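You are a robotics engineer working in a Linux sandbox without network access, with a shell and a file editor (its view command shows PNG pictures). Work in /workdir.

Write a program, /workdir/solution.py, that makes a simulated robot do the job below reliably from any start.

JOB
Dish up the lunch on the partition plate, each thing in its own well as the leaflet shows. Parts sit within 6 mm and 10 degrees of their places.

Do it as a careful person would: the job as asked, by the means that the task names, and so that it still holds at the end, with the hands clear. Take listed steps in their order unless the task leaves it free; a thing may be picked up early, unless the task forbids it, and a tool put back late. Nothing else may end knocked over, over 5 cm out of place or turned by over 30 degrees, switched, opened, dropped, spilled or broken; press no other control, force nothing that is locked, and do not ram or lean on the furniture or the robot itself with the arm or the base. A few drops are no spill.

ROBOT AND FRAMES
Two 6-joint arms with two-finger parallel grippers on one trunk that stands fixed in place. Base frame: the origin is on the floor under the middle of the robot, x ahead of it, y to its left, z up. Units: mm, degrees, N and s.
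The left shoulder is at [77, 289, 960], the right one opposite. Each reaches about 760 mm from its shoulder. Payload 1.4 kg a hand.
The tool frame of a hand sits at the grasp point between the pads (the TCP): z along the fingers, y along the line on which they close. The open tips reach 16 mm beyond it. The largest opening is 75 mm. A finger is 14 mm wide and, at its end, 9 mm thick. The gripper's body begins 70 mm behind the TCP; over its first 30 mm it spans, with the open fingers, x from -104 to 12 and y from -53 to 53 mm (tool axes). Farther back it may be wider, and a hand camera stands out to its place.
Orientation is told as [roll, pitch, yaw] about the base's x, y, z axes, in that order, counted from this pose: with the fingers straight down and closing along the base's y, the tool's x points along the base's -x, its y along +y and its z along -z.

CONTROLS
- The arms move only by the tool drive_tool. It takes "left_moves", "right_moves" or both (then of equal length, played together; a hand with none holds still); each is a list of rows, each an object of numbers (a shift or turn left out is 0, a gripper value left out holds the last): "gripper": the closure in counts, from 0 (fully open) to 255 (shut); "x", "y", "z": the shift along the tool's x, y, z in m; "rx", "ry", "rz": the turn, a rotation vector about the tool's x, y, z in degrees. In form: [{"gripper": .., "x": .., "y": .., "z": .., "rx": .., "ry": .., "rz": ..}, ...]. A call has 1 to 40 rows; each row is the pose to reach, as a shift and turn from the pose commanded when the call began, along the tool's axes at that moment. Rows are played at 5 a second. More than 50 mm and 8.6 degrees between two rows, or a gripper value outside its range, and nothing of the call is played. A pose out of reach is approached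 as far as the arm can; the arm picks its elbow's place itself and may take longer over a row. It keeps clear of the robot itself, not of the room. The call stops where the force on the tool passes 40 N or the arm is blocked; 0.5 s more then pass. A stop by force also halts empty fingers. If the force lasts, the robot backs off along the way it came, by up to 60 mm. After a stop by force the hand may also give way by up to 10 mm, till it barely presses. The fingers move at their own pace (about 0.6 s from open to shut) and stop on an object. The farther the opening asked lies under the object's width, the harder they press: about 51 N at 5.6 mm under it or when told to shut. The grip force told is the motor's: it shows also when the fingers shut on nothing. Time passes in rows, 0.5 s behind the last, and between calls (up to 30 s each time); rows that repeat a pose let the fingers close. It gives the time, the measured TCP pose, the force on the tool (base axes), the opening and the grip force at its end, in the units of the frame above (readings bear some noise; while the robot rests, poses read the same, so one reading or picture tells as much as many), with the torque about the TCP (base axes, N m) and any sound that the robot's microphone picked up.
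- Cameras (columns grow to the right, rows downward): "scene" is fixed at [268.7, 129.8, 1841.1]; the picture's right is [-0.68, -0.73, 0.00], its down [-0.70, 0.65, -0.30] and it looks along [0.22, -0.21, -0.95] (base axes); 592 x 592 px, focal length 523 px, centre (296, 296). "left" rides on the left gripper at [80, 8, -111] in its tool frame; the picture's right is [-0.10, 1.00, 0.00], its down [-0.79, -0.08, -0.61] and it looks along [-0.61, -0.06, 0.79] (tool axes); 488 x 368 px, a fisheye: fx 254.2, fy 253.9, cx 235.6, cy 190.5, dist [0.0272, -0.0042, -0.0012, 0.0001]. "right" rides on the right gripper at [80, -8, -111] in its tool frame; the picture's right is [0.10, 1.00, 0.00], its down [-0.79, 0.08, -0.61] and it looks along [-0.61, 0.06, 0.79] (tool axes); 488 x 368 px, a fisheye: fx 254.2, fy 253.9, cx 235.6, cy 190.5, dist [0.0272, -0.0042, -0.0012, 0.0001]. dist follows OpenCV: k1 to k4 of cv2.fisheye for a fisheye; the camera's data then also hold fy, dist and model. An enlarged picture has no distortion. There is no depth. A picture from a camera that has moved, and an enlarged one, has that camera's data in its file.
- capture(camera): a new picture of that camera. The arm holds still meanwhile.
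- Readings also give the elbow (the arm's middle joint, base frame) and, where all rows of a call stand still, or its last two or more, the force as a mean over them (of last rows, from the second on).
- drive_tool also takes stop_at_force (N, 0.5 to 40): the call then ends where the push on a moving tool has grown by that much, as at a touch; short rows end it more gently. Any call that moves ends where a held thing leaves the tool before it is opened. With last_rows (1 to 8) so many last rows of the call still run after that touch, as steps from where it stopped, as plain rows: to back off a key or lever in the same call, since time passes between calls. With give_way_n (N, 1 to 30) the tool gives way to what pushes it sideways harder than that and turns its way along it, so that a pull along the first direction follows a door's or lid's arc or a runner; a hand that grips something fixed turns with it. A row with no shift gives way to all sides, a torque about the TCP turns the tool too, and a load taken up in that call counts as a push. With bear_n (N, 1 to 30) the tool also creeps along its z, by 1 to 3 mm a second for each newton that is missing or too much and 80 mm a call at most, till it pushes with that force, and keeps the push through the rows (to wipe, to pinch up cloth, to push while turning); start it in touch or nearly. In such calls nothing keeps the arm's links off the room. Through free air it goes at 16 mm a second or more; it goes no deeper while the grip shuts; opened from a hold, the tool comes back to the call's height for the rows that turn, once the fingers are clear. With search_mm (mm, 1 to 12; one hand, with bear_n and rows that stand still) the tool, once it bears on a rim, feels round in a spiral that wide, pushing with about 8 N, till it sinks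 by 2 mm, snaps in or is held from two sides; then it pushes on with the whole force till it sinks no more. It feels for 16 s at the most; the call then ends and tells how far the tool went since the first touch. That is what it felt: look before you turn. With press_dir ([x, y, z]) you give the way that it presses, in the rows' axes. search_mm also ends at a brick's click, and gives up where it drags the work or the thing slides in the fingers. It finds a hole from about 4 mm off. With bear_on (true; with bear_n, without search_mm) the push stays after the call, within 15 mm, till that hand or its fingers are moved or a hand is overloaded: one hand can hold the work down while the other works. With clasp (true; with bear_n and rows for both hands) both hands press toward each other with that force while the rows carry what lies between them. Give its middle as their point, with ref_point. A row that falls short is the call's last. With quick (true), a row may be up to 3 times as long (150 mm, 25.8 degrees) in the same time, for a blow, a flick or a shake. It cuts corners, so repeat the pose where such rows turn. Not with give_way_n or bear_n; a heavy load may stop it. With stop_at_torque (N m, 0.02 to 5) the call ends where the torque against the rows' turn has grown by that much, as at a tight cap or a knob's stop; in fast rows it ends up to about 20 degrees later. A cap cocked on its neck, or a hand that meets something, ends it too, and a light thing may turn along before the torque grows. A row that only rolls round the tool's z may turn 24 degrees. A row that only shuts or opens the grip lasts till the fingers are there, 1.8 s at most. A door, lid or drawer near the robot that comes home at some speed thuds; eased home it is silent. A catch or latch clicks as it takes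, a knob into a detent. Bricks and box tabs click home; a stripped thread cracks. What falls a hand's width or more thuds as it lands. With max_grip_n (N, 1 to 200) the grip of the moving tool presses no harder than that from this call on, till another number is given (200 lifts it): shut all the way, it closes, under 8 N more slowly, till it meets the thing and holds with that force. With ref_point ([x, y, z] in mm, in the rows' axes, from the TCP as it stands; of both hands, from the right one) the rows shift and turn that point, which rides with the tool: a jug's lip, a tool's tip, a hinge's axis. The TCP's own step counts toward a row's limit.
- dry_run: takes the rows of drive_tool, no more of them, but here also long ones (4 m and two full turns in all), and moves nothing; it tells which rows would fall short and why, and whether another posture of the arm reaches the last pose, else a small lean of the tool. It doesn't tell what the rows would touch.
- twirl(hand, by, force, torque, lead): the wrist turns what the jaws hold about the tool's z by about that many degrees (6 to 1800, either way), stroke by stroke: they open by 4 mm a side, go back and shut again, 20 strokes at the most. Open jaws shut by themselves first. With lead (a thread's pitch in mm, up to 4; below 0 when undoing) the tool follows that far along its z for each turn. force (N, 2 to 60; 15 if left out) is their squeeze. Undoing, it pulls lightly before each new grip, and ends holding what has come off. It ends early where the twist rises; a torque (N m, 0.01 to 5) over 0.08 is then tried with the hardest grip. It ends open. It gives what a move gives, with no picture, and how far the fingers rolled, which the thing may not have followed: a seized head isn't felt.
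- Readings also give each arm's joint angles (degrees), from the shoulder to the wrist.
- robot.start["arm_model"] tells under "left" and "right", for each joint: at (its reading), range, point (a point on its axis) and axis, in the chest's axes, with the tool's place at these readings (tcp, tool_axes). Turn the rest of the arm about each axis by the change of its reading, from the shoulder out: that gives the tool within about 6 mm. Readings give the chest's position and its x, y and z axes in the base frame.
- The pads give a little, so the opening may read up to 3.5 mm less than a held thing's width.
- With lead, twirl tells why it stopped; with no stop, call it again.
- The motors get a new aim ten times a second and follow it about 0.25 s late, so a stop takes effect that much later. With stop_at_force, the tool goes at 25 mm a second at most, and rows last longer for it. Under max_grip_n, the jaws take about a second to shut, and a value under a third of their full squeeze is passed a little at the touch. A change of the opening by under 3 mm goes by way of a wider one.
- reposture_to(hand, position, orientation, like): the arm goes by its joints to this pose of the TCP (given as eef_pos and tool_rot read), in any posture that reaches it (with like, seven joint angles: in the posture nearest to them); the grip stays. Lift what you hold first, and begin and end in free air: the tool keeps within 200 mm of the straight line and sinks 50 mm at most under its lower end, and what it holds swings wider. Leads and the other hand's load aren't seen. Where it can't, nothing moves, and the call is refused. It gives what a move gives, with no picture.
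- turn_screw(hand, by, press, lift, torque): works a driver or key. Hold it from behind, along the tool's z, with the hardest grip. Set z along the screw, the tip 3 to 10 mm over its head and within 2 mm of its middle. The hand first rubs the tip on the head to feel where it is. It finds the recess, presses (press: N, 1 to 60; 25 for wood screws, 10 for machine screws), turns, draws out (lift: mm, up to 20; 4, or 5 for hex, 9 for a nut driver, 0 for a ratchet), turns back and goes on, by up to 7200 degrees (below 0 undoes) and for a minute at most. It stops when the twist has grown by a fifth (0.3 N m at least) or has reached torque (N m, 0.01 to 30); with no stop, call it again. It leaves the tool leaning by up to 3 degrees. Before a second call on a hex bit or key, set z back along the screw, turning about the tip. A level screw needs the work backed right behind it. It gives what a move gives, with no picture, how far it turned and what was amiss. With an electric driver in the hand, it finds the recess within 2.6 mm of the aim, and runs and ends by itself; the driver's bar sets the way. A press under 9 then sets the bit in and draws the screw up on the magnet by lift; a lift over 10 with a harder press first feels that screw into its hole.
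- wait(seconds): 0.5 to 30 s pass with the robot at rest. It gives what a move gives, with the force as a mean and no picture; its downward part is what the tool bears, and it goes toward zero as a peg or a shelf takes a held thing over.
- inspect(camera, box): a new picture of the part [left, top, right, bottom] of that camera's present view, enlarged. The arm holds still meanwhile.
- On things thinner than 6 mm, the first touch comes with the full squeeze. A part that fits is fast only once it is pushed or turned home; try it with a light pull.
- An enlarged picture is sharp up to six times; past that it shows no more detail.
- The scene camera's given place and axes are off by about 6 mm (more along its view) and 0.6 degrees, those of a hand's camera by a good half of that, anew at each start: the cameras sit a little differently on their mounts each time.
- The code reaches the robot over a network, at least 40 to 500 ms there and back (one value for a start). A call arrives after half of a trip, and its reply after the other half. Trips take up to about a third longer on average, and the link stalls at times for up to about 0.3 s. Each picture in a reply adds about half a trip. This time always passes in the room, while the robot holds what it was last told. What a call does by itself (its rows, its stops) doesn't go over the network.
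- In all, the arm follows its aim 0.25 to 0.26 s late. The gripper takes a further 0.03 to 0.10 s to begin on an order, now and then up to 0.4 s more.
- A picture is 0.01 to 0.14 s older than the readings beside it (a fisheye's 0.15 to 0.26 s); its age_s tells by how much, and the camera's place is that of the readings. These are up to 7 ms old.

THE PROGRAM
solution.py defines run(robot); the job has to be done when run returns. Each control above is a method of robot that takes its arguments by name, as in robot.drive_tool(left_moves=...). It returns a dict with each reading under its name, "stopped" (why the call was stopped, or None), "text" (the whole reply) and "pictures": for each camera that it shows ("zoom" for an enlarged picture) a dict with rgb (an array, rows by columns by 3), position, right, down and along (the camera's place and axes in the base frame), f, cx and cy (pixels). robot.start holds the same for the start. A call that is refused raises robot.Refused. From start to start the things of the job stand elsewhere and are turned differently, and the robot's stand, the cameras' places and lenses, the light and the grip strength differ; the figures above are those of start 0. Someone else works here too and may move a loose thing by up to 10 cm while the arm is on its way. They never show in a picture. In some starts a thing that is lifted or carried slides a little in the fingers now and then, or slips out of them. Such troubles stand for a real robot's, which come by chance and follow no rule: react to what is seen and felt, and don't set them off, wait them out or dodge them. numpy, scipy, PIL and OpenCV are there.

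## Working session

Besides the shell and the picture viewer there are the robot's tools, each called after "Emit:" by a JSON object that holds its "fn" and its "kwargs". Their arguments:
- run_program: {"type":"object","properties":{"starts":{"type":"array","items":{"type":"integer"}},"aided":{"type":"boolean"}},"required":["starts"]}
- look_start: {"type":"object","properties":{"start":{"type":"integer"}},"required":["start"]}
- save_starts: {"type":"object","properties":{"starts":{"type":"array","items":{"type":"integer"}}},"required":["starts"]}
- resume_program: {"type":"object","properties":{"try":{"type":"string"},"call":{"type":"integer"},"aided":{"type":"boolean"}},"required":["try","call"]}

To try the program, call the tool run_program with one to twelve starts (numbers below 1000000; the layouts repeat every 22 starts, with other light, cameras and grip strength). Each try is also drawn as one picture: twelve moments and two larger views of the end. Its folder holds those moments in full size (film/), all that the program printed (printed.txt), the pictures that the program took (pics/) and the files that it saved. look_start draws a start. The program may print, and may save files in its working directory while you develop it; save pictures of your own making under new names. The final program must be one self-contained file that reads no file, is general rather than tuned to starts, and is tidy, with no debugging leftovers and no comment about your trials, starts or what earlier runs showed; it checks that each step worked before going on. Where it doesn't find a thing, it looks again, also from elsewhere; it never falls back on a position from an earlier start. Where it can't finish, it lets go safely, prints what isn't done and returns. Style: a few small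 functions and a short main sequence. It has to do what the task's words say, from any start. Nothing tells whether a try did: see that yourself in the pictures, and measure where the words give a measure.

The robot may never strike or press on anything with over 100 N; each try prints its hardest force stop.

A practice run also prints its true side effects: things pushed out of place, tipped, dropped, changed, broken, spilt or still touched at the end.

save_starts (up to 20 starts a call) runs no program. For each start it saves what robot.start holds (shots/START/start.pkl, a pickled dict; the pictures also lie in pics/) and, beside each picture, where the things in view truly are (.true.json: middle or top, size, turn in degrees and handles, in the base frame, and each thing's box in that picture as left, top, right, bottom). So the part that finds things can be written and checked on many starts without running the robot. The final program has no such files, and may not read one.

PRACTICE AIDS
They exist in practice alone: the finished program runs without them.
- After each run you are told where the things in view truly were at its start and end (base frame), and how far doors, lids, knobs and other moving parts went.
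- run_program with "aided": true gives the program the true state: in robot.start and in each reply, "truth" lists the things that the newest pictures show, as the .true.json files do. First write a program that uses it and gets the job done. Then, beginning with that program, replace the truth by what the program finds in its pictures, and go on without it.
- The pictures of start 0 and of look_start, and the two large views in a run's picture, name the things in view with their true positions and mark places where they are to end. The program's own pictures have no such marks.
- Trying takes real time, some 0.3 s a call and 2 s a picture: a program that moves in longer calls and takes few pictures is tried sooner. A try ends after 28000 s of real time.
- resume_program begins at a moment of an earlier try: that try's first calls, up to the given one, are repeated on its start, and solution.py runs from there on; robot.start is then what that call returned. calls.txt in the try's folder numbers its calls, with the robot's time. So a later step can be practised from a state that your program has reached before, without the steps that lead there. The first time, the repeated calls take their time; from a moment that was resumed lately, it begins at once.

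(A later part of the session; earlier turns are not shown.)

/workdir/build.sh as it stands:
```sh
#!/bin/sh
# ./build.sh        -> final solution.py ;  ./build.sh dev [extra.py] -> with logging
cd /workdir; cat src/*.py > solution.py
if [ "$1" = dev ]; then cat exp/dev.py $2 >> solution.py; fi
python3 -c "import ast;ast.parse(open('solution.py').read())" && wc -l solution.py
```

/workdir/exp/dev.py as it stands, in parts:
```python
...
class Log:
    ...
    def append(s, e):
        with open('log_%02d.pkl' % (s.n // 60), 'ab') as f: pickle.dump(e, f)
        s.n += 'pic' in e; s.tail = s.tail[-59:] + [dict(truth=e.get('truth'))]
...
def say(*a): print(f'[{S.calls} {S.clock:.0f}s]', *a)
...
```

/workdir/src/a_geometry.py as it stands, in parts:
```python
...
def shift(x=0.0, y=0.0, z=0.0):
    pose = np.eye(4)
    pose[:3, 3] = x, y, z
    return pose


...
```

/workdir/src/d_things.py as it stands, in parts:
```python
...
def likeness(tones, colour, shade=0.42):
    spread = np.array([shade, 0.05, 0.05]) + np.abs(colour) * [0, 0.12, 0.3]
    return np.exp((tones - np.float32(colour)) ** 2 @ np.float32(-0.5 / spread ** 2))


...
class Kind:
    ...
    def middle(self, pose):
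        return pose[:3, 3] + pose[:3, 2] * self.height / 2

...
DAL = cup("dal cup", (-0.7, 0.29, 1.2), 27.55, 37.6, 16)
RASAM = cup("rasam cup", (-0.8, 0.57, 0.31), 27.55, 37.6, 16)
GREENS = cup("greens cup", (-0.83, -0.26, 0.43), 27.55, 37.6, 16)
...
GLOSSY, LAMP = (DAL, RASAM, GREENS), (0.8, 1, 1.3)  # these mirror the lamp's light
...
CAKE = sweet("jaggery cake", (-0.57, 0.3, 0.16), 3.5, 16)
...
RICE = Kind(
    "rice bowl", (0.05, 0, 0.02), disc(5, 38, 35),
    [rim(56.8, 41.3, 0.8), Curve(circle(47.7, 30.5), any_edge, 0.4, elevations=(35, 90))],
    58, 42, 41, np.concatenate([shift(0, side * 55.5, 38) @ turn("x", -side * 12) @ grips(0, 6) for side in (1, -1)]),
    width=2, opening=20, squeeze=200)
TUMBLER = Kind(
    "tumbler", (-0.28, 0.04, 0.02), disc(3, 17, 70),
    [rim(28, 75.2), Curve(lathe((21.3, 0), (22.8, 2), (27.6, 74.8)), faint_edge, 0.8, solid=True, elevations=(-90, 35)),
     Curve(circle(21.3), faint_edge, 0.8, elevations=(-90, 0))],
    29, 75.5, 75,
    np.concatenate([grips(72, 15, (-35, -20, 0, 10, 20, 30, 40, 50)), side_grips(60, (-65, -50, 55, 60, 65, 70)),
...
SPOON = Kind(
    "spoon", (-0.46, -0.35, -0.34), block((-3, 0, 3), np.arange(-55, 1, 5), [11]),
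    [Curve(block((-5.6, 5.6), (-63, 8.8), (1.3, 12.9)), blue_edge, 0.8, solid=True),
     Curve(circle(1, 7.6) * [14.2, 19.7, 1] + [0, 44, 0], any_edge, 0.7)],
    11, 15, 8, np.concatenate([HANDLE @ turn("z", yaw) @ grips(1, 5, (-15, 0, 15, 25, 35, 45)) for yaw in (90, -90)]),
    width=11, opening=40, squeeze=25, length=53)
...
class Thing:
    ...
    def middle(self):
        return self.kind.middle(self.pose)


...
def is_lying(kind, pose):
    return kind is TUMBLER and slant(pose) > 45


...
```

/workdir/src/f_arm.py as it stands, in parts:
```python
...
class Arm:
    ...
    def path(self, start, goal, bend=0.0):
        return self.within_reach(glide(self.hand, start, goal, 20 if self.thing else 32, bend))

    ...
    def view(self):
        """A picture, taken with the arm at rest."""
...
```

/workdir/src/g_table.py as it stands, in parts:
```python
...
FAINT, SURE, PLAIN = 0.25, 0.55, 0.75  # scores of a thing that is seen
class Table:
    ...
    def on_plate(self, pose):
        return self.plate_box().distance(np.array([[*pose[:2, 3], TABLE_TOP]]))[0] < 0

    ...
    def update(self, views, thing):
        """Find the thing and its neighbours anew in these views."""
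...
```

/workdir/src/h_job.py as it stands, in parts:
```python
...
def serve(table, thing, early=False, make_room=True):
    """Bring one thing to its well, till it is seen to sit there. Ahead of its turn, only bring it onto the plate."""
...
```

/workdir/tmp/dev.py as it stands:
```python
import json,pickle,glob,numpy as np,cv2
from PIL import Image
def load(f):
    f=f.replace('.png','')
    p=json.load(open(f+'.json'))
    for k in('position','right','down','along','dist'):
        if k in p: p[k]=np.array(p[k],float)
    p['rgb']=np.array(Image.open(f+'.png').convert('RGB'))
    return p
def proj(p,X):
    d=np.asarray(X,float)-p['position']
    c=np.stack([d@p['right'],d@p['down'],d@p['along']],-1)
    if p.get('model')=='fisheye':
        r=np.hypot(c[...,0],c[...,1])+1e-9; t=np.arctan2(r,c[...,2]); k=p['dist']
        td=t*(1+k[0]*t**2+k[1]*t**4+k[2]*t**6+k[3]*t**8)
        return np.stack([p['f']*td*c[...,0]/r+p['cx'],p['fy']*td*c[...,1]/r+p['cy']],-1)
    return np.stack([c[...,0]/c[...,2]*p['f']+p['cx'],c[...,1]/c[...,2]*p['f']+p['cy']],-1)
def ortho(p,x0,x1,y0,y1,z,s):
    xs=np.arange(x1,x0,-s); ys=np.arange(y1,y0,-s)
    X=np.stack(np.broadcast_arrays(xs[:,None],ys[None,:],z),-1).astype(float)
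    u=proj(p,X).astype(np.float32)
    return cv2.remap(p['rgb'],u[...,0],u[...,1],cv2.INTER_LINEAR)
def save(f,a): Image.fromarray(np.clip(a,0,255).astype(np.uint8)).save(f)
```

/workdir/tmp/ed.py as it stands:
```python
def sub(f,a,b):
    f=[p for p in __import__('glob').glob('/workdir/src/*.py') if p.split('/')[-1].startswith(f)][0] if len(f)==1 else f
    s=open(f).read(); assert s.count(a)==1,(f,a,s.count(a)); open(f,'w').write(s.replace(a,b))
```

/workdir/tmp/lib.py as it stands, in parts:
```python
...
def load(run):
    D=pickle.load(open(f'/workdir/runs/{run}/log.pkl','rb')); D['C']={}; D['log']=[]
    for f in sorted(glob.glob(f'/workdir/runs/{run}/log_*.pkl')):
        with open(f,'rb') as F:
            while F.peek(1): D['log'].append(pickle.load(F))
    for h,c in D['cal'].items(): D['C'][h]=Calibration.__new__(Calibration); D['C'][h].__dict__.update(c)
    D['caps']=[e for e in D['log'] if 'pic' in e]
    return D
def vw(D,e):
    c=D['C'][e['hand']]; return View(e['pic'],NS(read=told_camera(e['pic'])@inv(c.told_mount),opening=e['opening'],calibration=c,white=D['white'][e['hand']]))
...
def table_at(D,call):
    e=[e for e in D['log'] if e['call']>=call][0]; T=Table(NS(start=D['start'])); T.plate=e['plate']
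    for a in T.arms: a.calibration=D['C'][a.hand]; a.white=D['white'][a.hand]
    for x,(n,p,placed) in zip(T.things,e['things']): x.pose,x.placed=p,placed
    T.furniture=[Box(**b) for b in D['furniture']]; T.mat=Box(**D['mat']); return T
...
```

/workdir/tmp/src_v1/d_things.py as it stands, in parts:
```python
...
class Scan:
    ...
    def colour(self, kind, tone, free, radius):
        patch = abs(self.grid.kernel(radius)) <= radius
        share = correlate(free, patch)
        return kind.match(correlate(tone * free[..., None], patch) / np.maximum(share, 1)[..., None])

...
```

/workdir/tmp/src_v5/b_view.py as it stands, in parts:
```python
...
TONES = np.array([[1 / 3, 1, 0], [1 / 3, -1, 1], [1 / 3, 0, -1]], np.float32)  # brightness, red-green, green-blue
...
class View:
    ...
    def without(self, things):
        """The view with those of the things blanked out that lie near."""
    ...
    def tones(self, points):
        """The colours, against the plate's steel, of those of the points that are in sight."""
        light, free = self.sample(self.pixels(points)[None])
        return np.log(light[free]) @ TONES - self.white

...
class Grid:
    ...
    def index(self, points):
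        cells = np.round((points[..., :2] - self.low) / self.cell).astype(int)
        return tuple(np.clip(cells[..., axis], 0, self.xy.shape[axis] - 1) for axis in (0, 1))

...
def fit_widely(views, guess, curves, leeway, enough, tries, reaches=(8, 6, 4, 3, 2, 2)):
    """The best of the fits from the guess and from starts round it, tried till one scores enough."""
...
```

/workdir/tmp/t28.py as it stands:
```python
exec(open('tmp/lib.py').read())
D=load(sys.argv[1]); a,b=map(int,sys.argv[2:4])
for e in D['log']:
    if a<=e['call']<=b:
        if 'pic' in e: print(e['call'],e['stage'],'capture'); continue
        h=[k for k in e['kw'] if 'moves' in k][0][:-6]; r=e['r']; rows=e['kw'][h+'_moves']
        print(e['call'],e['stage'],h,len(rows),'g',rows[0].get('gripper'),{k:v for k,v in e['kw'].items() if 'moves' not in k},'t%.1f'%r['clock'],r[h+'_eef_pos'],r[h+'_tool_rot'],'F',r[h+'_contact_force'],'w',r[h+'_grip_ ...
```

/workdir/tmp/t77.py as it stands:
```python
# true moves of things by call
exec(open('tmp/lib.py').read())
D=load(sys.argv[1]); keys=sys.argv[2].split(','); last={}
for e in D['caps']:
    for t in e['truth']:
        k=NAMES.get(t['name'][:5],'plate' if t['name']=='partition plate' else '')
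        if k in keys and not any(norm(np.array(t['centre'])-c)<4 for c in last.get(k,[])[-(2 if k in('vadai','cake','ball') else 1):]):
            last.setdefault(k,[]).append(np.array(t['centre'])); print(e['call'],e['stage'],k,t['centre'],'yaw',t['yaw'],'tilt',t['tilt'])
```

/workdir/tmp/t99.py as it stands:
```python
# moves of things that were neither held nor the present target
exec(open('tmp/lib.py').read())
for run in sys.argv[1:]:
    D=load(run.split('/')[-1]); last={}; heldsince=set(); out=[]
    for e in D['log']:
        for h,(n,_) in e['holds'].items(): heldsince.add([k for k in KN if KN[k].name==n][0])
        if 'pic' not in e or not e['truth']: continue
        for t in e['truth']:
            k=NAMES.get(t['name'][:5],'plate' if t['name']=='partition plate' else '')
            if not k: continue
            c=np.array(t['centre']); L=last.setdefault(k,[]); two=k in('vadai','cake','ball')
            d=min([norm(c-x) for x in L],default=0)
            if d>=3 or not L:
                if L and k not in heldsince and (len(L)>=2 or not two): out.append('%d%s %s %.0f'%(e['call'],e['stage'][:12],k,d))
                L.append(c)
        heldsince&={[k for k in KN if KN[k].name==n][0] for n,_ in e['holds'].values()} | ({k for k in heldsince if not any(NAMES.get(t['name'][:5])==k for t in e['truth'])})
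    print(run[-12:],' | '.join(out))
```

```bash
cd /workdir; export OMP_NUM_THREADS=1; cat > tmp/e2.py <<'EOF'
import sys; sys.path.insert(0,'tmp')
from ed import sub
sub('d','''GLOSSY, LAMP = (DAL, RASAM, GREENS), (0.8, 1, 1.3)  # these mirror the lamp's light
''','')
sub('d','''    width=11, opening=40, squeeze=25, length=53)

''','''    width=11, opening=40, squeeze=25, length=53)

LAMP = 0.8, 1, 1.3  # its light, of which glossy things mirror more or less
GLARES = dict.fromkeys((DAL, RASAM, GREENS), (0, 0.05, 0.12, 0.25, 0.5)) | {CAKE: (-0.1, -0.05, 0, 0.05, 0.12)}
COLOUR_WEIGHTS = {TUMBLER: 0.12, SPOON: 0.25}  # bare steel mirrors what is round it, and any blue tells the spoon
''')
sub('d','''    glares = np.array([0, 0.05, 0.12, 0.25, 0.5] if kind in GLOSSY else [0])
    colours = np.log(np.exp(kind.colour @ inv(TONES)) + np.outer(glares, LAMP)) @ TONES
    match = max(likeness(tones.mean(0), colour, 0.8) * (1 - glare / 2) for colour, glare in zip(colours, glares))
    return match ** (0.12 if kind is TUMBLER else 0.8)  # bare steel mirrors what is round it
''','''    glares = GLARES.get(kind, [0])
    colours = np.log(np.exp(kind.colour @ inv(TONES)) + np.outer(glares, LAMP)) @ TONES
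    colours[:, 0] = np.maximum(colours[:, 0], kind.colour[0])
    match = max(likeness(tones.mean(0), colour, 0.8) * (1 - abs(glare) / 2) for colour, glare in zip(colours, glares))
    return match ** COLOUR_WEIGHTS.get(kind, 0.8)
''')
sub('g','''            for one in filter(None, (thing, thing.under)):
                fits.append(fit_widely([view.without([one.under]) for view in views], self.plate @ one.seat,
                                       kind.curves, [6, 6, 0.15, 0.01, 0.01, 8], PLAIN, tries))
''','''            stacked = thing.under and thing.seat is thing.well  # then the lower one must not pass for it
            for seat, under in [(thing.seat, thing.under), (thing.under.well, None)] if stacked else [(thing.seat, None)]:
                fits.append(fit_widely([view.without([under]) for view in views], self.plate @ seat,
                                       kind.curves, [6, 6, 0.15, 0.01, 0.01, 8], PLAIN, tries))
''')
sub('g','(3.5 if thing.under else 5.5)','(3.5 if thing.under else 5)')
sub('h','''        thing.doubted = thing.middle()
''','''        thing.doubted = thing.middle()
        arm.balked.append(tool)
''')
sub('f','''# the poses that it could not get to''','''# the poses that did not work''')
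EOF
python3 tmp/e2.py; ./build.sh;  awk 'length>120{print FILENAME": "FNR": "length}' src/*.py; python3 --version; python3 tmp/t99.py runs/023_start20 | head; python3 tmp/t77.py 023_start20 plate | head
```

```text
1606 solution.py
src/g_table.py: 196: 122
Python 3.13.15
/023_start20 407/locate dal 3 | 407/locate vadai 4
2 /survey plate [390.0, 120.0, 757.0] yaw -90.0 tilt 0
```

```bash
cd /workdir; export OMP_NUM_THREADS=1; cat > tmp/e3.py <<'EOF'
import sys; sys.path.insert(0,'tmp')
from ed import sub
sub('g','''            stacked = thing.under and thing.seat is thing.well  # then the lower one must not pass for it
            for seat, under in [(thing.seat, thing.under), (thing.under.well, None)] if stacked else [(thing.seat, None)]:
''','''            seats = [(thing.seat, None)]
            if thing.under and thing.seat is thing.well:  # the lower one must not pass for it
                seats = [(thing.well, thing.under), (thing.under.well, None)]
            for seat, under in seats:
''')
EOF
python3 tmp/e3.py; ./build.sh; python3 tmp/t28.py 023_start20 398 407 | cut -c1-200; cat > tmp/u9.py <<'EOF'
exec(open('tmp/lib.py').read())
D=load('023_start20'); 
for a,b,name,i in (503,505,'cake',11),(644,646,'spoon',12):
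    T=table_at(D,a); x=T.things[i]; x.seat=shift(-100,-95) if name=='cake' else x.well
    V=[vw(D,e) for e in D['caps'] if a<=e['call']<=b]; T.update(V,x); print(name,x.score,x.middle())
EOF
python3 tmp/u9.py; cat tmp/t40.py
```

```text
1608 solution.py
398 /put left 9 g None {} t926.1 [336.1, 256.4, 832.6] [2.1, -21.2, -27.9] F [-0.6, -0.3, 0.1] w 52.5 11.2 
399 /put capture
400 /put left 6 g None {'stop_at_force': 25} t928.9 [336.7, 258.2, 798.9] [2.8, -22.8, -32.9] F [0.1, -0.2, 0.9] w 52.5 10.9 
401 /put capture
402 /put left 5 g None {'stop_at_force': 25} t931.0 [336.6, 255.7, 786.6] [1.2, -22.7, -29.0] F [0.6, 0.0, -0.9] w 52.5 11.1 
403 /put left 1 g None {'stop_at_force': 25} t931.9 [337.0, 257.1, 781.9] [0.8, -22.9, -28.2] F [0.1, -0.4, 0.7] w 52.5 11.1 
404 /put/let_go left 2 g 20 {'max_grip_n': 200} t933.2 [336.4, 254.4, 782.3] [0.1, -22.9, -28.2] F [-1.1, -1.7, 2.2] w 69.6 0.1 
405 /put/let_go left 5 g None {} t934.8 [338.3, 256.8, 814.4] [0.5, -23.0, -28.1] F [0.6, 0.1, -0.6] w 69.4 0.0 
406 /locate left 24 g 0 {} t940.5 [352.1, 258.7, 863.8] [1.3, -2.7, 32.7] F [-0.4, -0.9, -0.1] w 74.7 0.0 
407 /locate capture
cake 1.0116734266546936 [289.09  31.98 772.72]
spoon 0.7805576720497518 [282.29 121.13 762.57]
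__name__='x'; exec(open('tmp/t16.py').read())
st=pickle.load(open('shots/8/start.pkl','rb'))
def surveys2(s):
    if '_' not in s: return surveys(s)
    D=load(s); C=D['caps']; L=[e for e,f in zip(C,C[1:]+[dict(call=0)]) if f['call']!=e['call']+1 and e['stage'].startswith('/survey/sweep')][:16]
    return [vw(D,e) for e in L],[t for e in L for t in e['truth']],[e for e in C if e['call']>L[-1]['call']][0]['plate']@inv(true_plate(C[0]['truth']))
for s in sys.argv[1:]:
    V,TR,W=surveys2(s); t0=time.time(); T=Table(NS(start=st)); T.plate=W@true_plate(TR)
    scan=Scan(V,Grid((150,-650),(930,760))); T.mat=find_mat(scan); T.furniture=[slab(740),find_leaflet(scan,T.mat),*find_basin(scan)]
    T.search(V,T.things,FAINT); out=[]
    for x in T.things:
        if x.pose is None: out.append(x.kind.name[:5]+' NONE'); continue
        C=[t for t in TR if KN.get(NAMES.get(t['name'][:5])) is x.kind]; d=[x.middle()-carry(W,np.array([t['centre']]))[0] for t in C]; i=np.argmin(norm(d,axis=1))
        if x.score<.75 or norm(d[i])>7 or abs(slant(x.pose)-C[i]['tilt'])>6: out.append('%s %.2f %s t%.0f/%d'%(x.kind.name[:5],x.score,np.round(d[i]).astype(int),slant(x.pose),C[i]['tilt']))
    print(s,' | '.join(out),'%.0fs'%(time.time()-t0))
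```

```bash
cd /workdir; cat > exp/force.py <<'EOF'
# dev only: force a rest for every thing, and fetch some things early
_plan2, _rested = plan, set()
def plan(table, thing, early):
    if thing not in _rested and thing.kind is not RICE and thing.kind is not TUMBLER and not table.on_plate(thing.pose) and table.things.index(thing) not in (1, 2):
        leg = _plan2(table, thing, True)
        if leg:
            if thing.seat is None and getattr(thing, 'tried', 0) < 2:
                thing.tried = getattr(thing, 'tried', 0) + 1
                return leg
    return _plan2(table, thing, early)
_serve_all = serve_all
def serve_all(table):
    if not _rested:
        _rested.add(None); k = int(abs(table.plate[0, 3]) + abs(table.plate[1, 3]) + 5) // 50 % 3
        lying = any(t.pose is not None and is_lying(t.kind, t.pose) for t in table.things)
        for i in () if lying else [(10, 13), (11, 12), (7, 14)][k]:
            say('EARLY', table.things[i].kind.name); serve(table, table.things[i], early=True, make_room=False)
    _serve_all(table)
EOF
./build.sh dev exp/force.py
```

```text
1708 solution.py
```

Emit:
{"fn": "run_program", "kwargs": {"starts": [45,48,51,52,55,56], "aided": true}}

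```text
start 45: the program ran to its end; ended at 2926 s after 1251 calls; force stops 1, the hardest at 45 N; side effects: none; picture: runs/024_start45/film.png
truly, at the start (base frame, mm): partition plate middle [395.0, 43.0, 757.0], turned 176.0 degrees; dal cup middle [352.0, 459.0, 769.0], turned -117.0 degrees; rasam cup middle [258.0, 352.0, 769.0], turned -125.0 degrees; greens cup middle [245.0, 259.0, 769.0], turned 47.0 degrees; curd cup middle [237.0, 450.0, 769.0], turned 175.0 degrees; small tumbler middle [568.0, 265.0, 787.0], turned -4.0 degrees; rice bowl middle [591.0, 379.0, 769.0], turned -10.0 degrees; spice powder cup middle [477.0, -185.0, 763.0], turned 19.0 degrees; cashew cup middle [483.0, -284.0, 763.0], turned -90.0 degrees; vadai middle [240.0, -177.0, 759.0], turned 2.0 degrees; jaggery cake middle [264.0, -335.0, 758.0], turned -117.0 degrees; sesame ball middle [345.0, -300.0, 766.0], turned -87.0 degrees; vadai middle [403.0, -321.0, 759.0], turned -87.0 degrees; jaggery cake middle [333.0, -164.0, 758.0], turned -78.0 degrees; sesame ball middle [274.0, -243.0, 766.0], turned 5.0 degrees; blue-handled spoon middle [553.0, -234.0, 757.0], turned -90.0 degrees
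truly, at the end (base frame, mm): partition plate middle [365.0, 47.0, 757.0], turned 178.0 degrees; dal cup middle [506.0, -58.0, 773.0], turned -70.0 degrees; rasam cup middle [434.0, -57.0, 773.0], turned 113.0 degrees; greens cup middle [363.0, -53.0, 773.0], turned -145.0 degrees; curd cup middle [289.0, -51.0, 773.0], turned 82.0 degrees; small tumbler middle [218.0, -48.0, 791.0], turned -5.0 degrees; rice bowl middle [365.0, 58.0, 775.0], turned -141.0 degrees; spice powder cup middle [229.0, 28.0, 767.0], turned 73.0 degrees; cashew cup middle [234.0, 104.0, 767.0], turned 78.0 degrees; vadai middle [501.0, 16.0, 763.0], turned -49.0 degrees; jaggery cake middle [504.0, 89.0, 778.0], turned 90.0 degrees; sesame ball middle [297.0, 50.0, 780.0], turned -166.0 degrees; vadai middle [500.0, 15.0, 782.0], turned 42.0 degrees; jaggery cake middle [503.0, 91.0, 762.0], turned 9.0 degrees; sesame ball middle [506.0, 154.0, 770.0], turned -178.0 degrees; blue-handled spoon middle [369.0, 158.0, 761.0], turned 178.0 degrees

start 48: the program ran to its end; ended at 1962 s after 848 calls; force stops 1, the hardest at 45 N; side effects: none; picture: runs/024_start48/film.png
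truly, at the start (base frame, mm): partition plate middle [490.0, 70.0, 757.0], turned -90.0 degrees; dal cup middle [451.0, 413.0, 769.0], turned 56.0 degrees; rasam cup middle [323.0, 306.0, 766.0], turned 54.0 degrees; greens cup middle [551.0, 391.0, 769.0], turned -176.0 degrees; curd cup middle [325.0, 446.0, 766.0], turned -153.0 degrees; small tumbler middle [738.0, 203.0, 777.0], turned 74.0 degrees; rice bowl middle [675.0, 373.0, 771.0], turned -25.0 degrees; spice powder cup middle [591.0, -168.0, 763.0], turned -173.0 degrees; cashew cup middle [618.0, -354.0, 763.0], turned -167.0 degrees; vadai middle [324.0, -190.0, 756.0], turned 123.0 degrees; jaggery cake middle [408.0, -375.0, 754.0], turned -2.0 degrees; sesame ball middle [465.0, -242.0, 766.0], turned -90.0 degrees; vadai middle [490.0, -310.0, 759.0], turned -90.0 degrees; jaggery cake middle [490.0, -175.0, 758.0], turned -90.0 degrees; sesame ball middle [319.0, -262.0, 756.0], turned -152.0 degrees; blue-handled spoon middle [655.0, -240.0, 757.0], turned -90.0 degrees
truly, at the end (base frame, mm): partition plate middle [492.0, 69.0, 757.0], turned -89.0 degrees; dal cup middle [591.0, 214.0, 773.0], turned 84.0 degrees; rasam cup middle [590.0, 141.0, 773.0], turned -78.0 degrees; greens cup middle [591.0, 68.0, 773.0], turned 123.0 degrees; curd cup middle [591.0, -1.0, 773.0], turned 81.0 degrees; small tumbler middle [594.0, -75.0, 791.0], turned 55.0 degrees; rice bowl middle [479.0, 69.0, 775.0], turned -24.0 degrees; spice powder cup middle [519.0, -67.0, 767.0], turned 146.0 degrees; cashew cup middle [442.0, -67.0, 767.0], turned -66.0 degrees; vadai middle [515.0, 206.0, 782.0], turned -74.0 degrees; jaggery cake middle [438.0, 203.0, 778.0], turned -142.0 degrees; sesame ball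 middle [376.0, 204.0, 770.0], turned 111.0 degrees; vadai middle [514.0, 206.0, 763.0], turned 161.0 degrees; jaggery cake middle [439.0, 204.0, 762.0], turned -102.0 degrees; sesame ball middle [382.0, -65.0, 770.0], turned -46.0 degrees; blue-handled spoon middle [381.0, 69.0, 761.0], turned -90.0 degrees

start 51: the program ran to its end; ended at 1944 s after 697 calls; force stops 0; side effects: none; picture: runs/024_start51/film.png
truly, at the start (base frame, mm): partition plate middle [390.0, 70.0, 757.0], turned -90.0 degrees; dal cup middle [542.0, 319.0, 769.0], turned -79.0 degrees; rasam cup middle [264.0, 338.0, 769.0], turned 85.0 degrees; greens cup middle [401.0, 313.0, 769.0], turned -39.0 degrees; curd cup middle [385.0, 439.0, 769.0], turned 154.0 degrees; small tumbler middle [567.0, 215.0, 787.0], turned 178.0 degrees; rice bowl middle [510.0, 425.0, 771.0], turned -90.0 degrees; spice powder cup middle [485.0, -180.0, 763.0], turned -90.0 degrees; cashew cup middle [397.0, -351.0, 763.0], turned -152.0 degrees; vadai middle [310.0, -220.0, 759.0], turned 112.0 degrees; jaggery cake middle [314.0, -323.0, 758.0], turned -78.0 degrees; sesame ball middle [210.0, -223.0, 756.0], turned -141.0 degrees; vadai middle [502.0, -374.0, 755.0], turned -175.0 degrees; jaggery cake middle [390.0, -175.0, 758.0], turned -90.0 degrees; sesame ball middle [465.0, -265.0, 766.0], turned -4.0 degrees; blue-handled spoon middle [555.0, -240.0, 757.0], turned -90.0 degrees
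truly, at the end (base frame, mm): partition plate middle [389.0, 73.0, 757.0], turned -90.0 degrees; dal cup middle [487.0, 218.0, 773.0], turned -20.0 degrees; rasam cup middle [489.0, 144.0, 773.0], turned 66.0 degrees; greens cup middle [489.0, 74.0, 773.0], turned 81.0 degrees; curd cup middle [488.0, -1.0, 773.0], turned -2.0 degrees; small tumbler middle [488.0, -73.0, 791.0], turned 99.0 degrees; rice bowl middle [377.0, 72.0, 775.0], turned -138.0 degrees; spice powder cup middle [414.0, -61.0, 767.0], turned 90.0 degrees; cashew cup middle [338.0, -61.0, 767.0], turned 9.0 degrees; vadai middle [413.0, 208.0, 763.0], turned 153.0 degrees; jaggery cake middle [339.0, 208.0, 778.0], turned 11.0 degrees; sesame ball middle [278.0, -64.0, 770.0], turned 70.0 degrees; vadai middle [412.0, 209.0, 782.0], turned 76.0 degrees; jaggery cake middle [340.0, 208.0, 762.0], turned -150.0 degrees; sesame ball middle [277.0, 208.0, 770.0], turned -55.0 degrees; blue-handled spoon middle [278.0, 71.0, 761.0], turned -91.0 degrees

start 52: the program ran to its end; ended at 1761 s after 788 calls; force stops 0; side effects: none; picture: runs/024_start52/film.png
truly, at the start (base frame, mm): partition plate middle [390.0, 20.0, 757.0], turned -90.0 degrees; dal cup middle [380.0, 390.0, 769.0], turned -90.0 degrees; rasam cup middle [238.0, 279.0, 769.0], turned -163.0 degrees; greens cup middle [388.0, 306.0, 769.0], turned 60.0 degrees; curd cup middle [284.0, 422.0, 769.0], turned 156.0 degrees; small tumbler middle [544.0, 250.0, 787.0], turned 163.0 degrees; rice bowl middle [558.0, 384.0, 771.0], turned -105.0 degrees; spice powder cup middle [485.0, -230.0, 763.0], turned -90.0 degrees; cashew cup middle [479.0, -426.0, 759.0], turned 23.0 degrees; vadai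 middle [320.0, -215.0, 759.0], turned -2.0 degrees; jaggery cake middle [249.0, -387.0, 758.0], turned 169.0 degrees; sesame ball middle [319.0, -303.0, 766.0], turned 24.0 degrees; vadai middle [464.0, -324.0, 759.0], turned -47.0 degrees; jaggery cake middle [345.0, -390.0, 758.0], turned 29.0 degrees; sesame ball middle [401.0, -242.0, 766.0], turned -99.0 degrees; blue-handled spoon middle [565.0, -253.0, 757.0], turned -81.0 degrees
truly, at the end (base frame, mm): partition plate middle [390.0, 20.0, 757.0], turned -90.0 degrees; dal cup middle [489.0, 163.0, 773.0], turned -120.0 degrees; rasam cup middle [490.0, 93.0, 773.0], turned -113.0 degrees; greens cup middle [491.0, 20.0, 773.0], turned -70.0 degrees; curd cup middle [489.0, -53.0, 773.0], turned 11.0 degrees; small tumbler middle [491.0, -125.0, 791.0], turned 124.0 degrees; rice bowl middle [379.0, 20.0, 775.0], turned -111.0 degrees; spice powder cup middle [416.0, -114.0, 767.0], turned 90.0 degrees; cashew cup middle [339.0, -114.0, 767.0], turned -107.0 degrees; vadai middle [414.0, 158.0, 782.0], turned 179.0 degrees; jaggery cake middle [337.0, 156.0, 778.0], turned -41.0 degrees; sesame ball middle [277.0, 157.0, 770.0], turned -154.0 degrees; vadai middle [414.0, 159.0, 763.0], turned 173.0 degrees; jaggery cake middle [338.0, 157.0, 762.0], turned 108.0 degrees; sesame ball middle [277.0, -116.0, 770.0], turned -90.0 degrees; blue-handled spoon middle [277.0, 21.0, 761.0], turned -90.0 degrees

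start 55: the program ran to its end; ended at 1655 s after 686 calls; force stops 0; side effects: none; picture: runs/024_start55/film.png
truly, at the start (base frame, mm): partition plate middle [390.0, 70.0, 757.0], turned -90.0 degrees; dal cup middle [400.0, 432.0, 769.0], turned 145.0 degrees; rasam cup middle [374.0, 308.0, 769.0], turned 3.0 degrees; greens cup middle [635.0, 184.0, 759.0], turned 35.0 degrees; curd cup middle [242.0, 438.0, 769.0], turned 84.0 degrees; small tumbler middle [540.0, 292.0, 787.0], turned 2.0 degrees; rice bowl middle [510.0, 425.0, 771.0], turned -90.0 degrees; spice powder cup middle [475.0, -191.0, 763.0], turned 112.0 degrees; cashew cup middle [485.0, -290.0, 763.0], turned -90.0 degrees; vadai middle [228.0, -205.0, 757.0], turned -136.0 degrees; jaggery cake middle [340.0, -364.0, 757.0], turned -137.0 degrees; sesame ball middle [568.0, -58.0, 766.0], turned 138.0 degrees; vadai middle [445.0, -374.0, 756.0], turned -54.0 degrees; jaggery cake middle [390.0, -175.0, 758.0], turned -90.0 degrees; sesame ball middle [259.0, -313.0, 766.0], turned 37.0 degrees; blue-handled spoon middle [557.0, -256.0, 757.0], turned -101.0 degrees
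truly, at the end (base frame, mm): partition plate middle [390.0, 70.0, 757.0], turned -90.0 degrees; dal cup middle [489.0, 214.0, 773.0], turned 106.0 degrees; rasam cup middle [490.0, 141.0, 773.0], turned -177.0 degrees; greens cup middle [490.0, 70.0, 773.0], turned -65.0 degrees; curd cup middle [489.0, -2.0, 773.0], turned -25.0 degrees; small tumbler middle [489.0, -75.0, 791.0], turned -145.0 degrees; rice bowl middle [378.0, 71.0, 775.0], turned -84.0 degrees; spice powder cup middle [415.0, -64.0, 767.0], turned -59.0 degrees; cashew cup middle [339.0, -64.0, 767.0], turned 60.0 degrees; vadai middle [416.0, 205.0, 763.0], turned -59.0 degrees; jaggery cake middle [341.0, 206.0, 778.0], turned 126.0 degrees; sesame ball middle [278.0, 206.0, 770.0], turned -50.0 degrees; vadai middle [415.0, 206.0, 782.0], turned 173.0 degrees; jaggery cake middle [341.0, 207.0, 762.0], turned -150.0 degrees; sesame ball middle [279.0, -64.0, 770.0], turned 127.0 degrees; blue-handled spoon middle [279.0, 73.0, 761.0], turned -90.0 degrees

start 56: the program ran to its end; ended at 2229 s after 979 calls; force stops 1, the hardest at 40 N; side effects: none; picture: runs/024_start56/film.png
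truly, at the start (base frame, mm): partition plate middle [390.0, 20.0, 757.0], turned -90.0 degrees; dal cup middle [370.0, 367.0, 769.0], turned -24.0 degrees; rasam cup middle [239.0, 297.0, 769.0], turned -118.0 degrees; greens cup middle [416.0, 251.0, 769.0], turned -55.0 degrees; curd cup middle [273.0, 414.0, 769.0], turned 17.0 degrees; small tumbler middle [630.0, 209.0, 777.0], turned 106.0 degrees; rice bowl middle [510.0, 375.0, 771.0], turned -90.0 degrees; spice powder cup middle [485.0, -230.0, 763.0], turned -90.0 degrees; cashew cup middle [514.0, -417.0, 761.0], turned 100.0 degrees; vadai middle [225.0, -233.0, 756.0], turned 100.0 degrees; jaggery cake middle [290.0, -360.0, 758.0], turned -90.0 degrees; sesame ball middle [471.0, -336.0, 766.0], turned 54.0 degrees; vadai middle [404.0, -297.0, 759.0], turned -6.0 degrees; jaggery cake middle [390.0, -225.0, 758.0], turned -90.0 degrees; sesame ball middle [368.0, -433.0, 756.0], turned 120.0 degrees; blue-handled spoon middle [564.0, -232.0, 757.0], turned -98.0 degrees
truly, at the end (base frame, mm): partition plate middle [390.0, 20.0, 757.0], turned -90.0 degrees; dal cup middle [490.0, 166.0, 773.0], turned 46.0 degrees; rasam cup middle [490.0, 94.0, 773.0], turned -69.0 degrees; greens cup middle [490.0, 21.0, 773.0], turned -45.0 degrees; curd cup middle [490.0, -53.0, 773.0], turned -65.0 degrees; small tumbler middle [491.0, -124.0, 791.0], turned 77.0 degrees; rice bowl middle [379.0, 19.0, 775.0], turned -86.0 degrees; spice powder cup middle [416.0, -116.0, 767.0], turned 89.0 degrees; cashew cup middle [339.0, -114.0, 767.0], turned -12.0 degrees; vadai middle [414.0, 155.0, 782.0], turned -58.0 degrees; jaggery cake middle [338.0, 157.0, 778.0], turned 159.0 degrees; sesame ball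 middle [276.0, -116.0, 770.0], turned 46.0 degrees; vadai middle [413.0, 155.0, 763.0], turned -127.0 degrees; jaggery cake middle [338.0, 155.0, 762.0], turned 60.0 degrees; sesame ball middle [277.0, 156.0, 770.0], turned 62.0 degrees; blue-handled spoon middle [277.0, 24.0, 761.0], turned -90.0 degrees
```

```bash
cd /workdir; for s in 45 48 51 52 55 56; do echo "== $s"; grep -v '^$' runs/024_start$s/printed.txt | grep -E '!!|BAD|^[a-z].*: |EARLY|not seen|Trace|Error|Not done|Stopped|refit failed|sweep|inspected' | cut -c1-165 | head -60; done
```

```text
== 45
[68 147s] sweep
[68 147s] EARLY cashew cup
[97 247s] EARLY sesame ball
dal cup: stopped in row 5 (left hand): the force on the tool passed its limit at 45 N (the readings are from after the stop); the commanded pose is now the measured 
rice bowl: something is in the way
rice bowl: something is in the way
      !! 490 /put ["left hand out of reach, approached as far as the arm can: row 1 (row 1: the arm would meet the robot's body; short by 6.0 mm and 1.0 degrees)"]
spice powder cup: something is in the way
spice powder cup: something is in the way
spice powder cup: stopped in row 5 (left hand): the force on the tool changed by as much as was asked; the commanded pose now lies on the row's line, as far along as
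sesame ball: it is not where it was
[945 2187s]   not seen sesame ball 0.00 [289.6   7.8 781.4] t0 err [ -6.3 -41.4  -0. ] t103
[952 2203s]   not seen sesame ball 0.00 [291.4   8.3 781.5] t0 err [ -6.2 -41.4   0.1] t103
[986 2262s] sweep
[992 2281s]   not seen sesame ball 0.00 [ 627.7 -107.6  777.7] t73 err [ 120.7 -260.6    6.5] t0
[999 2312s]   not seen sesame ball 0.31 [ 629.2 -100.   771.6] t72 err [ 122.2 -253.     0.5] t0
[1003 2328s]   not seen sesame ball 0.35 [297.   50.8 781.4] t0 err [-1.  -0.9 -0.3] t103
[1009 2344s]   not seen sesame ball 0.35 [296.6  51.2 781.4] t0 err [-0.6 -0.4  0.2] t103
      !! 1012 /locate ['right hand out of reach, approached as far as the arm can: row 15 (row 15: the arm would meet the other arm; short by 5.0 mm and 3.0 degrees)
[1013 2356s]   not seen sesame ball 0.00 [175.4 333.6 781. ] t0 err [-121.8  282.    -0.2] t103
      !! 1014 /locate ['right hand out of reach, approached as far as the arm can: row 5 (row 5: the arm would meet the other arm; short by 1.0 mm and 3.0 degrees)']
[1019 2367s]   not seen sesame ball 0.00 [175.4 333.6 781. ] t0 err [-121.8  282.    -0.2] t103
[1053 2428s] sweep
[1058 2441s]   not seen sesame ball 0.00 [296.5  47.7 779.4] t71 err [ 0.  -1.7 -1.7] t103
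[1065 2457s]   not seen sesame ball 0.00 [298.   47.9 779.7] t71 err [ 0.  -1.7 -1.7] t103
[1071 2474s]   not seen sesame ball 0.32 [ 637.9 -104.5  767. ] t84 err [ 130.5 -257.3   -4.6] t0
[1078 2495s]   not seen sesame ball 0.00 [ 637.9 -104.5  767. ] t84 err [ 130.5 -257.3   -4.6] t0
[1083 2510s]   not seen sesame ball 0.00 [177.5 -88.9 756.2] t0 err [-120.5 -138.5  -25.2] t103
[1091 2527s]   not seen sesame ball 0.00 [177.5 -88.9 756.2] t0 err [-120.5 -138.5  -25.2] t103
sesame ball: it is not where it was
[1104 2562s]   not seen sesame ball 0.00 [295.3  50.3 781.1] t0 err [-1.   1.2  0. ] t103
[1111 2579s]   not seen sesame ball 0.00 [297.4  50.8 781.3] t0 err [-1.   1.2  0. ] t103
[1145 2638s] sweep
[1151 2658s]   not seen sesame ball 0.00 [ 626.8 -108.2  778.2] t74 err [ 119.  -261.1    6.8] t0
[1158 2690s]   not seen sesame ball 0.34 [ 637.6 -106.7  768.2] t75 err [ 129.8 -259.5   -3.2] t0
[1162 2704s]   not seen sesame ball 0.33 [297.8  51.5 777.8] t0 err [ 0.2 -0.  -3.2] t103
[1168 2720s]   not seen sesame ball 0.35 [296.9  51.4 780.4] t0 err [-0.5 -0.1 -0.8] t103
[1172 2736s]   not seen sesame ball 0.00 [175.7 333.7 781.1] t0 err [-121.8  282.1   -0.2] t103
[1178 2756s]   not seen sesame ball 0.00 [175.7 333.7 781.1] t0 err [-121.8  282.1   -0.2] t103
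[1213 2817s] sweep
[1219 2837s]   not seen sesame ball 0.00 [628.3 -97.2 775.1] t0 err [ 121.4 -251.9    3.4] t0
[1226 2859s]   not seen sesame ball 0.00 [628.3 -97.2 775.1] t0 err [ 121.4 -251.9    3.4] t0
[1231 2875s]   not seen sesame ball 0.00 [296.2  48.1 779. ] t0 err [-0.3 -1.4 -2.2] t103
[1238 2892s]   not seen sesame ball 0.00 [297.5  48.1 779. ] t0 err [-0.3 -1.4 -2.2] t103
[1243 2909s]   not seen sesame ball 0.00 [ 172.9 -143.5  780.4] t0 err [-124.9 -193.    -0.9] t103
      !! 1244 /locate ["left hand out of reach, approached as far as the arm can: row 11 (row 11: the arm would meet the robot's body; short by 3.0 mm and 0.0 degree
[1251 2926s]   not seen sesame ball 0.00 [ 172.9 -143.5  780.4] t0 err [-124.9 -193.    -0.9] t103
Traceback (most recent call last):
RuntimeError: dev cap
FINAL sesame ball [111.4  66.9  10. ] tilt 103  BAD
== 48
[69 148s] sweep
[74 191s] EARLY cashew cup
[99 250s] EARLY sesame ball
dal cup: stopped in row 4 (left hand): the force on the tool passed its limit at 45 N (the readings are from after the stop); the commanded pose is now the measured 
rasam cup: something is in the way
[797 1840s]   not seen sesame ball 0.52 [404.  242.8 779.2] t0 err [ 0.3  0.3 -0.9] t0
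[843 1938s] inspected ['greens cup']
== 51
[68 184s] sweep
[68 184s] EARLY vadai
[95 295s] EARLY sesame ball
curd cup: it is not where it was
curd cup: stopped in row 6 (left hand): the force on the tool changed by as much as was asked; the commanded pose now lies on the row's line, as far along as the too
[629 1743s]   not seen sesame ball 0.41 [ 209.8 -228.1  760.3] t0 err [-0.7 -4.2  4.1] t0
[691 1918s] inspected ['sesame ball']
== 52
[70 158s] sweep
[70 158s] EARLY cashew cup
[96 249s] EARLY sesame ball
[188 430s]   not seen rasam cup 0.54 [237.5 279.9 770.6] t0 err [1.1 0.5 1.6] t0
curd cup: stopped in row 6 (left hand): the force on the tool changed by as much as was asked; the commanded pose now lies on the row's line, as far along as the too
curd cup: stopped in row 5 (left hand): the force on the tool changed by as much as was asked; the commanded pose now lies on the row's line, as far along as the too
[787 1750s] inspected []
== 55
[68 162s] sweep
[68 162s] EARLY vadai
[97 263s] EARLY sesame ball
curd cup: stopped in row 33 (left hand): the held thing left the tool; the commanded pose is now the measured one
[685 1644s] inspected []
== 56
[70 157s] sweep
[75 202s] EARLY cashew cup
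[100 266s] EARLY sesame ball
curd cup: something is in the way
curd cup: stopped in row 1 (left hand): the force on the tool passed its limit at 40 N (the readings are from after the stop); the commanded pose is now the measured
[314 706s]   not seen curd cup 0.00 [393.8 158.5 778.3] t0 err [98.5 55.3 -4.4] t0
[319 716s]   not seen curd cup 0.00 [393.7 156.8 778.2] t0 err [98.7 54.9 -4.3] t0
[353 776s] sweep
[364 816s]   not seen curd cup 0.00 [ 485.1 -165.3  778.2] t9 err [ 190.1 -267.2   -4.3] t0
[368 829s]   not seen curd cup 0.00 [ 485.1 -165.3  778.2] t9 err [ 190.1 -267.2   -4.3] t0
[372 844s]   not seen curd cup 0.27 [ 630.2 -391.6  763.7] t0 err [ 335.2 -493.6  -18.8] t0
[378 863s]   not seen curd cup 0.00 [ 630.2 -391.6  763.7] t0 err [ 335.2 -493.6  -18.8] t0
[412 923s] sweep
[417 944s]   not seen curd cup 0.00 [ 620.  -388.4  770.4] t0 err [ 325.  -490.3  -12.2] t0
[423 962s]   not seen curd cup 0.00 [ 620.  -388.4  770.4] t0 err [ 325.  -490.3  -12.2] t0
[456 1020s] sweep
[958 2165s] inspected ['vadai', 'jaggery cake', 'spoon', 'sesame ball']
```

```bash
cd /workdir; p(){ grep -v '^$' runs/024_start$1/printed.txt | awk -v a=$2 -v b=$3 'match($0,/^\[[0-9]+/){c=substr($0,2,RLENGTH-1)+0} c>=a&&c<=b' | cut -c1-150; }; p 45 69 175; echo; p 48 100 160
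```

```text
[73 191s] located cashew cup 1.07 [ 482.7 -284.9  761. ] t0 err [ 1.6 -0.6 -2. ] t0
[73 191s]   plan right [ 480.9 -286.   777.7] [ -0. -20.  30.] rest [-100.  -95.    0.] 0
[75 198s]   aim [-0.4 -0.3  0.7]
[82 205s]   hold 0.94 56.7 [ 3.1  0.1 14.1] 1.07 [ 481.5 -284.2  786.5] t0 err [ 1.3  0.2 -0.5] t0
[85 219s]   hold 1.04 56.7 [ 3.   0.1 14.3] 1.07 [308.3 149.3 825.8] t0 err [-2.6  0.6  2.8] t1
[87 221s]   hold 1.03 56.7 [ 2.9 -0.  14.3] 1.07 [307.1 152.3 796.1] t0 err [-0.1 -1.4  0.4] t0
[97 247s] located cashew cup 1.07 [307.6 149.9 777. ] t0 err [-1.5 -0.9 -0.1] t0 off [-49.2  39.3  10.1] NOT
[97 247s] EARLY sesame ball
[102 262s] located sesame ball 1.08 [ 343.7 -302.2  766.8] t0 err [ 1.1 -2.6  1. ] t0
[102 262s]   plan right [ 342.2 -301.7  775.6] [ -0. -10. -20.] rest [ 42. -72.   0.] 0
[104 267s]   aim [ 0.7  1.  -0.6]
[111 276s]   hold 1.08 32.1 [-0.4  0.1  8.3] 1.08 [ 344.3 -301.5  790.3] t0 err [ 1.7 -1.   0.6] t0
[113 284s]   hold 1.02 32.1 [-0.4  0.1  8.3] 1.08 [320.7   6.5 830.5] t0 err [-1.2 -0.1  1.5] t1
[115 287s]   hold 1.09 32.1 [-0.8  0.1  8.5] 1.08 [320.2   8.4 797.2] t0 err [-0.5 -0.4  0. ] t1
[123 302s] located sesame ball 1.14 [320.4   9.1 781.2] t0 err [-0.3 -0.8 -0. ] t0 off [153.   62.4  10. ] NOT
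[128 320s] located dal cup 0.93 [350.8 460.5 769.2] t0 err [-5.1 -0.2 -2.9] t0
[128 320s]   plan left [350.8 460.5 786.6] [ -0.  -0. -70.] rest [ 42. -72.   0.] 0
[130 325s]   aim [0.7 1.7 0. ]
[138 333s]   hold 0.97 55.2 [-0.4  0.2 15.6] 0.93 [352.2 462.2 794.3] t0 err [-3.6  2.5 -1.7] t0
[142 347s]   hold 0.90 55.2 [-0.4  0.5 15.5] 0.93 [321.8   9.1 834.8] t1 err [-0.8 -1.6  1.6] t0
[145 350s]   hold 0.92 54.9 [-1.8  0.9 10.3] 0.93 [320.4   8.8 815.6] t1 err [-0.   1.4  0.5] t2
dal cup: stopped in row 5 (left hand): the force on the tool passed its limit at 45 N (the readings are from after the stop); the commanded pose is no
[159 390s] located dal cup 0.95 [352.2 459.1 769.4] t0 err [-4.6  2.2  0.4] t0
[159 390s]   plan left [352.2 459.1 786.8] [ -0.  -0. -70.] rest [ 42. -72.   0.] 0
[161 395s]   aim [ 0.4  1.4 -0.1]
[169 403s]   hold 0.84 54.7 [-0.1  0.3 15.8] 0.95 [353.3 461.3 794.1] t1 err [-3.5  4.3  1.1] t0
[173 419s]   hold 0.77 54.7 [-0.1  1.1 15.3] 0.95 [317.8   6.1 826.5] t2 err [-1.7 -3.2  2.5] t0
[175 421s]   hold 0.78 54.8 [-0.8  1.   9.4] 0.95 [313.   -1.4 817. ] t3 err [-3.1 -2.2  1.4] t12

[103 260s] located sesame ball 0.71 [ 317.7 -265.   755.6] t0 err [-1.2 -3.1 -0.1] t0
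[103 260s]   plan right [ 316.8 -270.6  768.6] [  0. -35.  80.] rest [-100.   95.    0.] 0
[105 270s]   aim [ 0.6  1.  -1.7]
[113 279s]   hold 0.82 32.2 [ 1.8 -0.5 13.5] 0.71 [ 319.6 -264.9  778.3] t1 err [-0.4 -1.9 -1.3] t0
[116 293s]   hold 0.85 32.2 [ 1.9 -0.6 13.4] 0.71 [387.9 165.5 830.8] t0 err [-0.8  1.5  1.1] t1
[118 295s]   hold 0.92 32.2 [ 1.9 -0.5 13.6] 0.71 [386.7 168.1 800.5] t0 err [ 0.7 -0.8  0.3] t1
[128 321s] located sesame ball 0.93 [388.  164.9 779.8] t0 err [ 0.8 -1.  -0. ] t0 off [ 11.8 230.   10. ] NOT
[132 335s] located dal cup 1.03 [449.8 414.5 769.4] t0 err [ 1.   1.5 -0. ] t0
[132 335s]   plan left [449.8 414.5 786.8] [ -0.   0. -10.] rest [-100.   95.    0.] 0
[134 338s]   aim [-0.   0.6  0.2]
[141 346s]   hold 1.08 55.9 [ 0.4  0.3 16. ] 1.03 [450.2 414.8 793.8] t0 err [0.3 1.9 1.4] t0
[143 354s]   hold 0.83 55.9 [ 0.4  0.1 14.4] 1.03 [388.8 165.1 834.6] t1 err [ 0.4 -0.7  2.8] t1
[145 356s]   hold 0.80 55.9 [-0.4  0.5 10.6] 1.03 [387.3 165.2 813.9] t1 err [-0.4  0.2 -1.5] t2
dal cup: stopped in row 4 (left hand): the force on the tool passed its limit at 45 N (the readings are from after the stop); the commanded pose is no
[157 389s] located dal cup 1.03 [467.2 410.5 768.9] t0 err [ 1.1  2.6 -0.1] t0
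[157 389s]   plan left [467.2 410.5 786.3] [  0.   0. -10.] rest [-100.   95.    0.] 0
[159 393s]   aim [-0.4  0.6  0.2]
```

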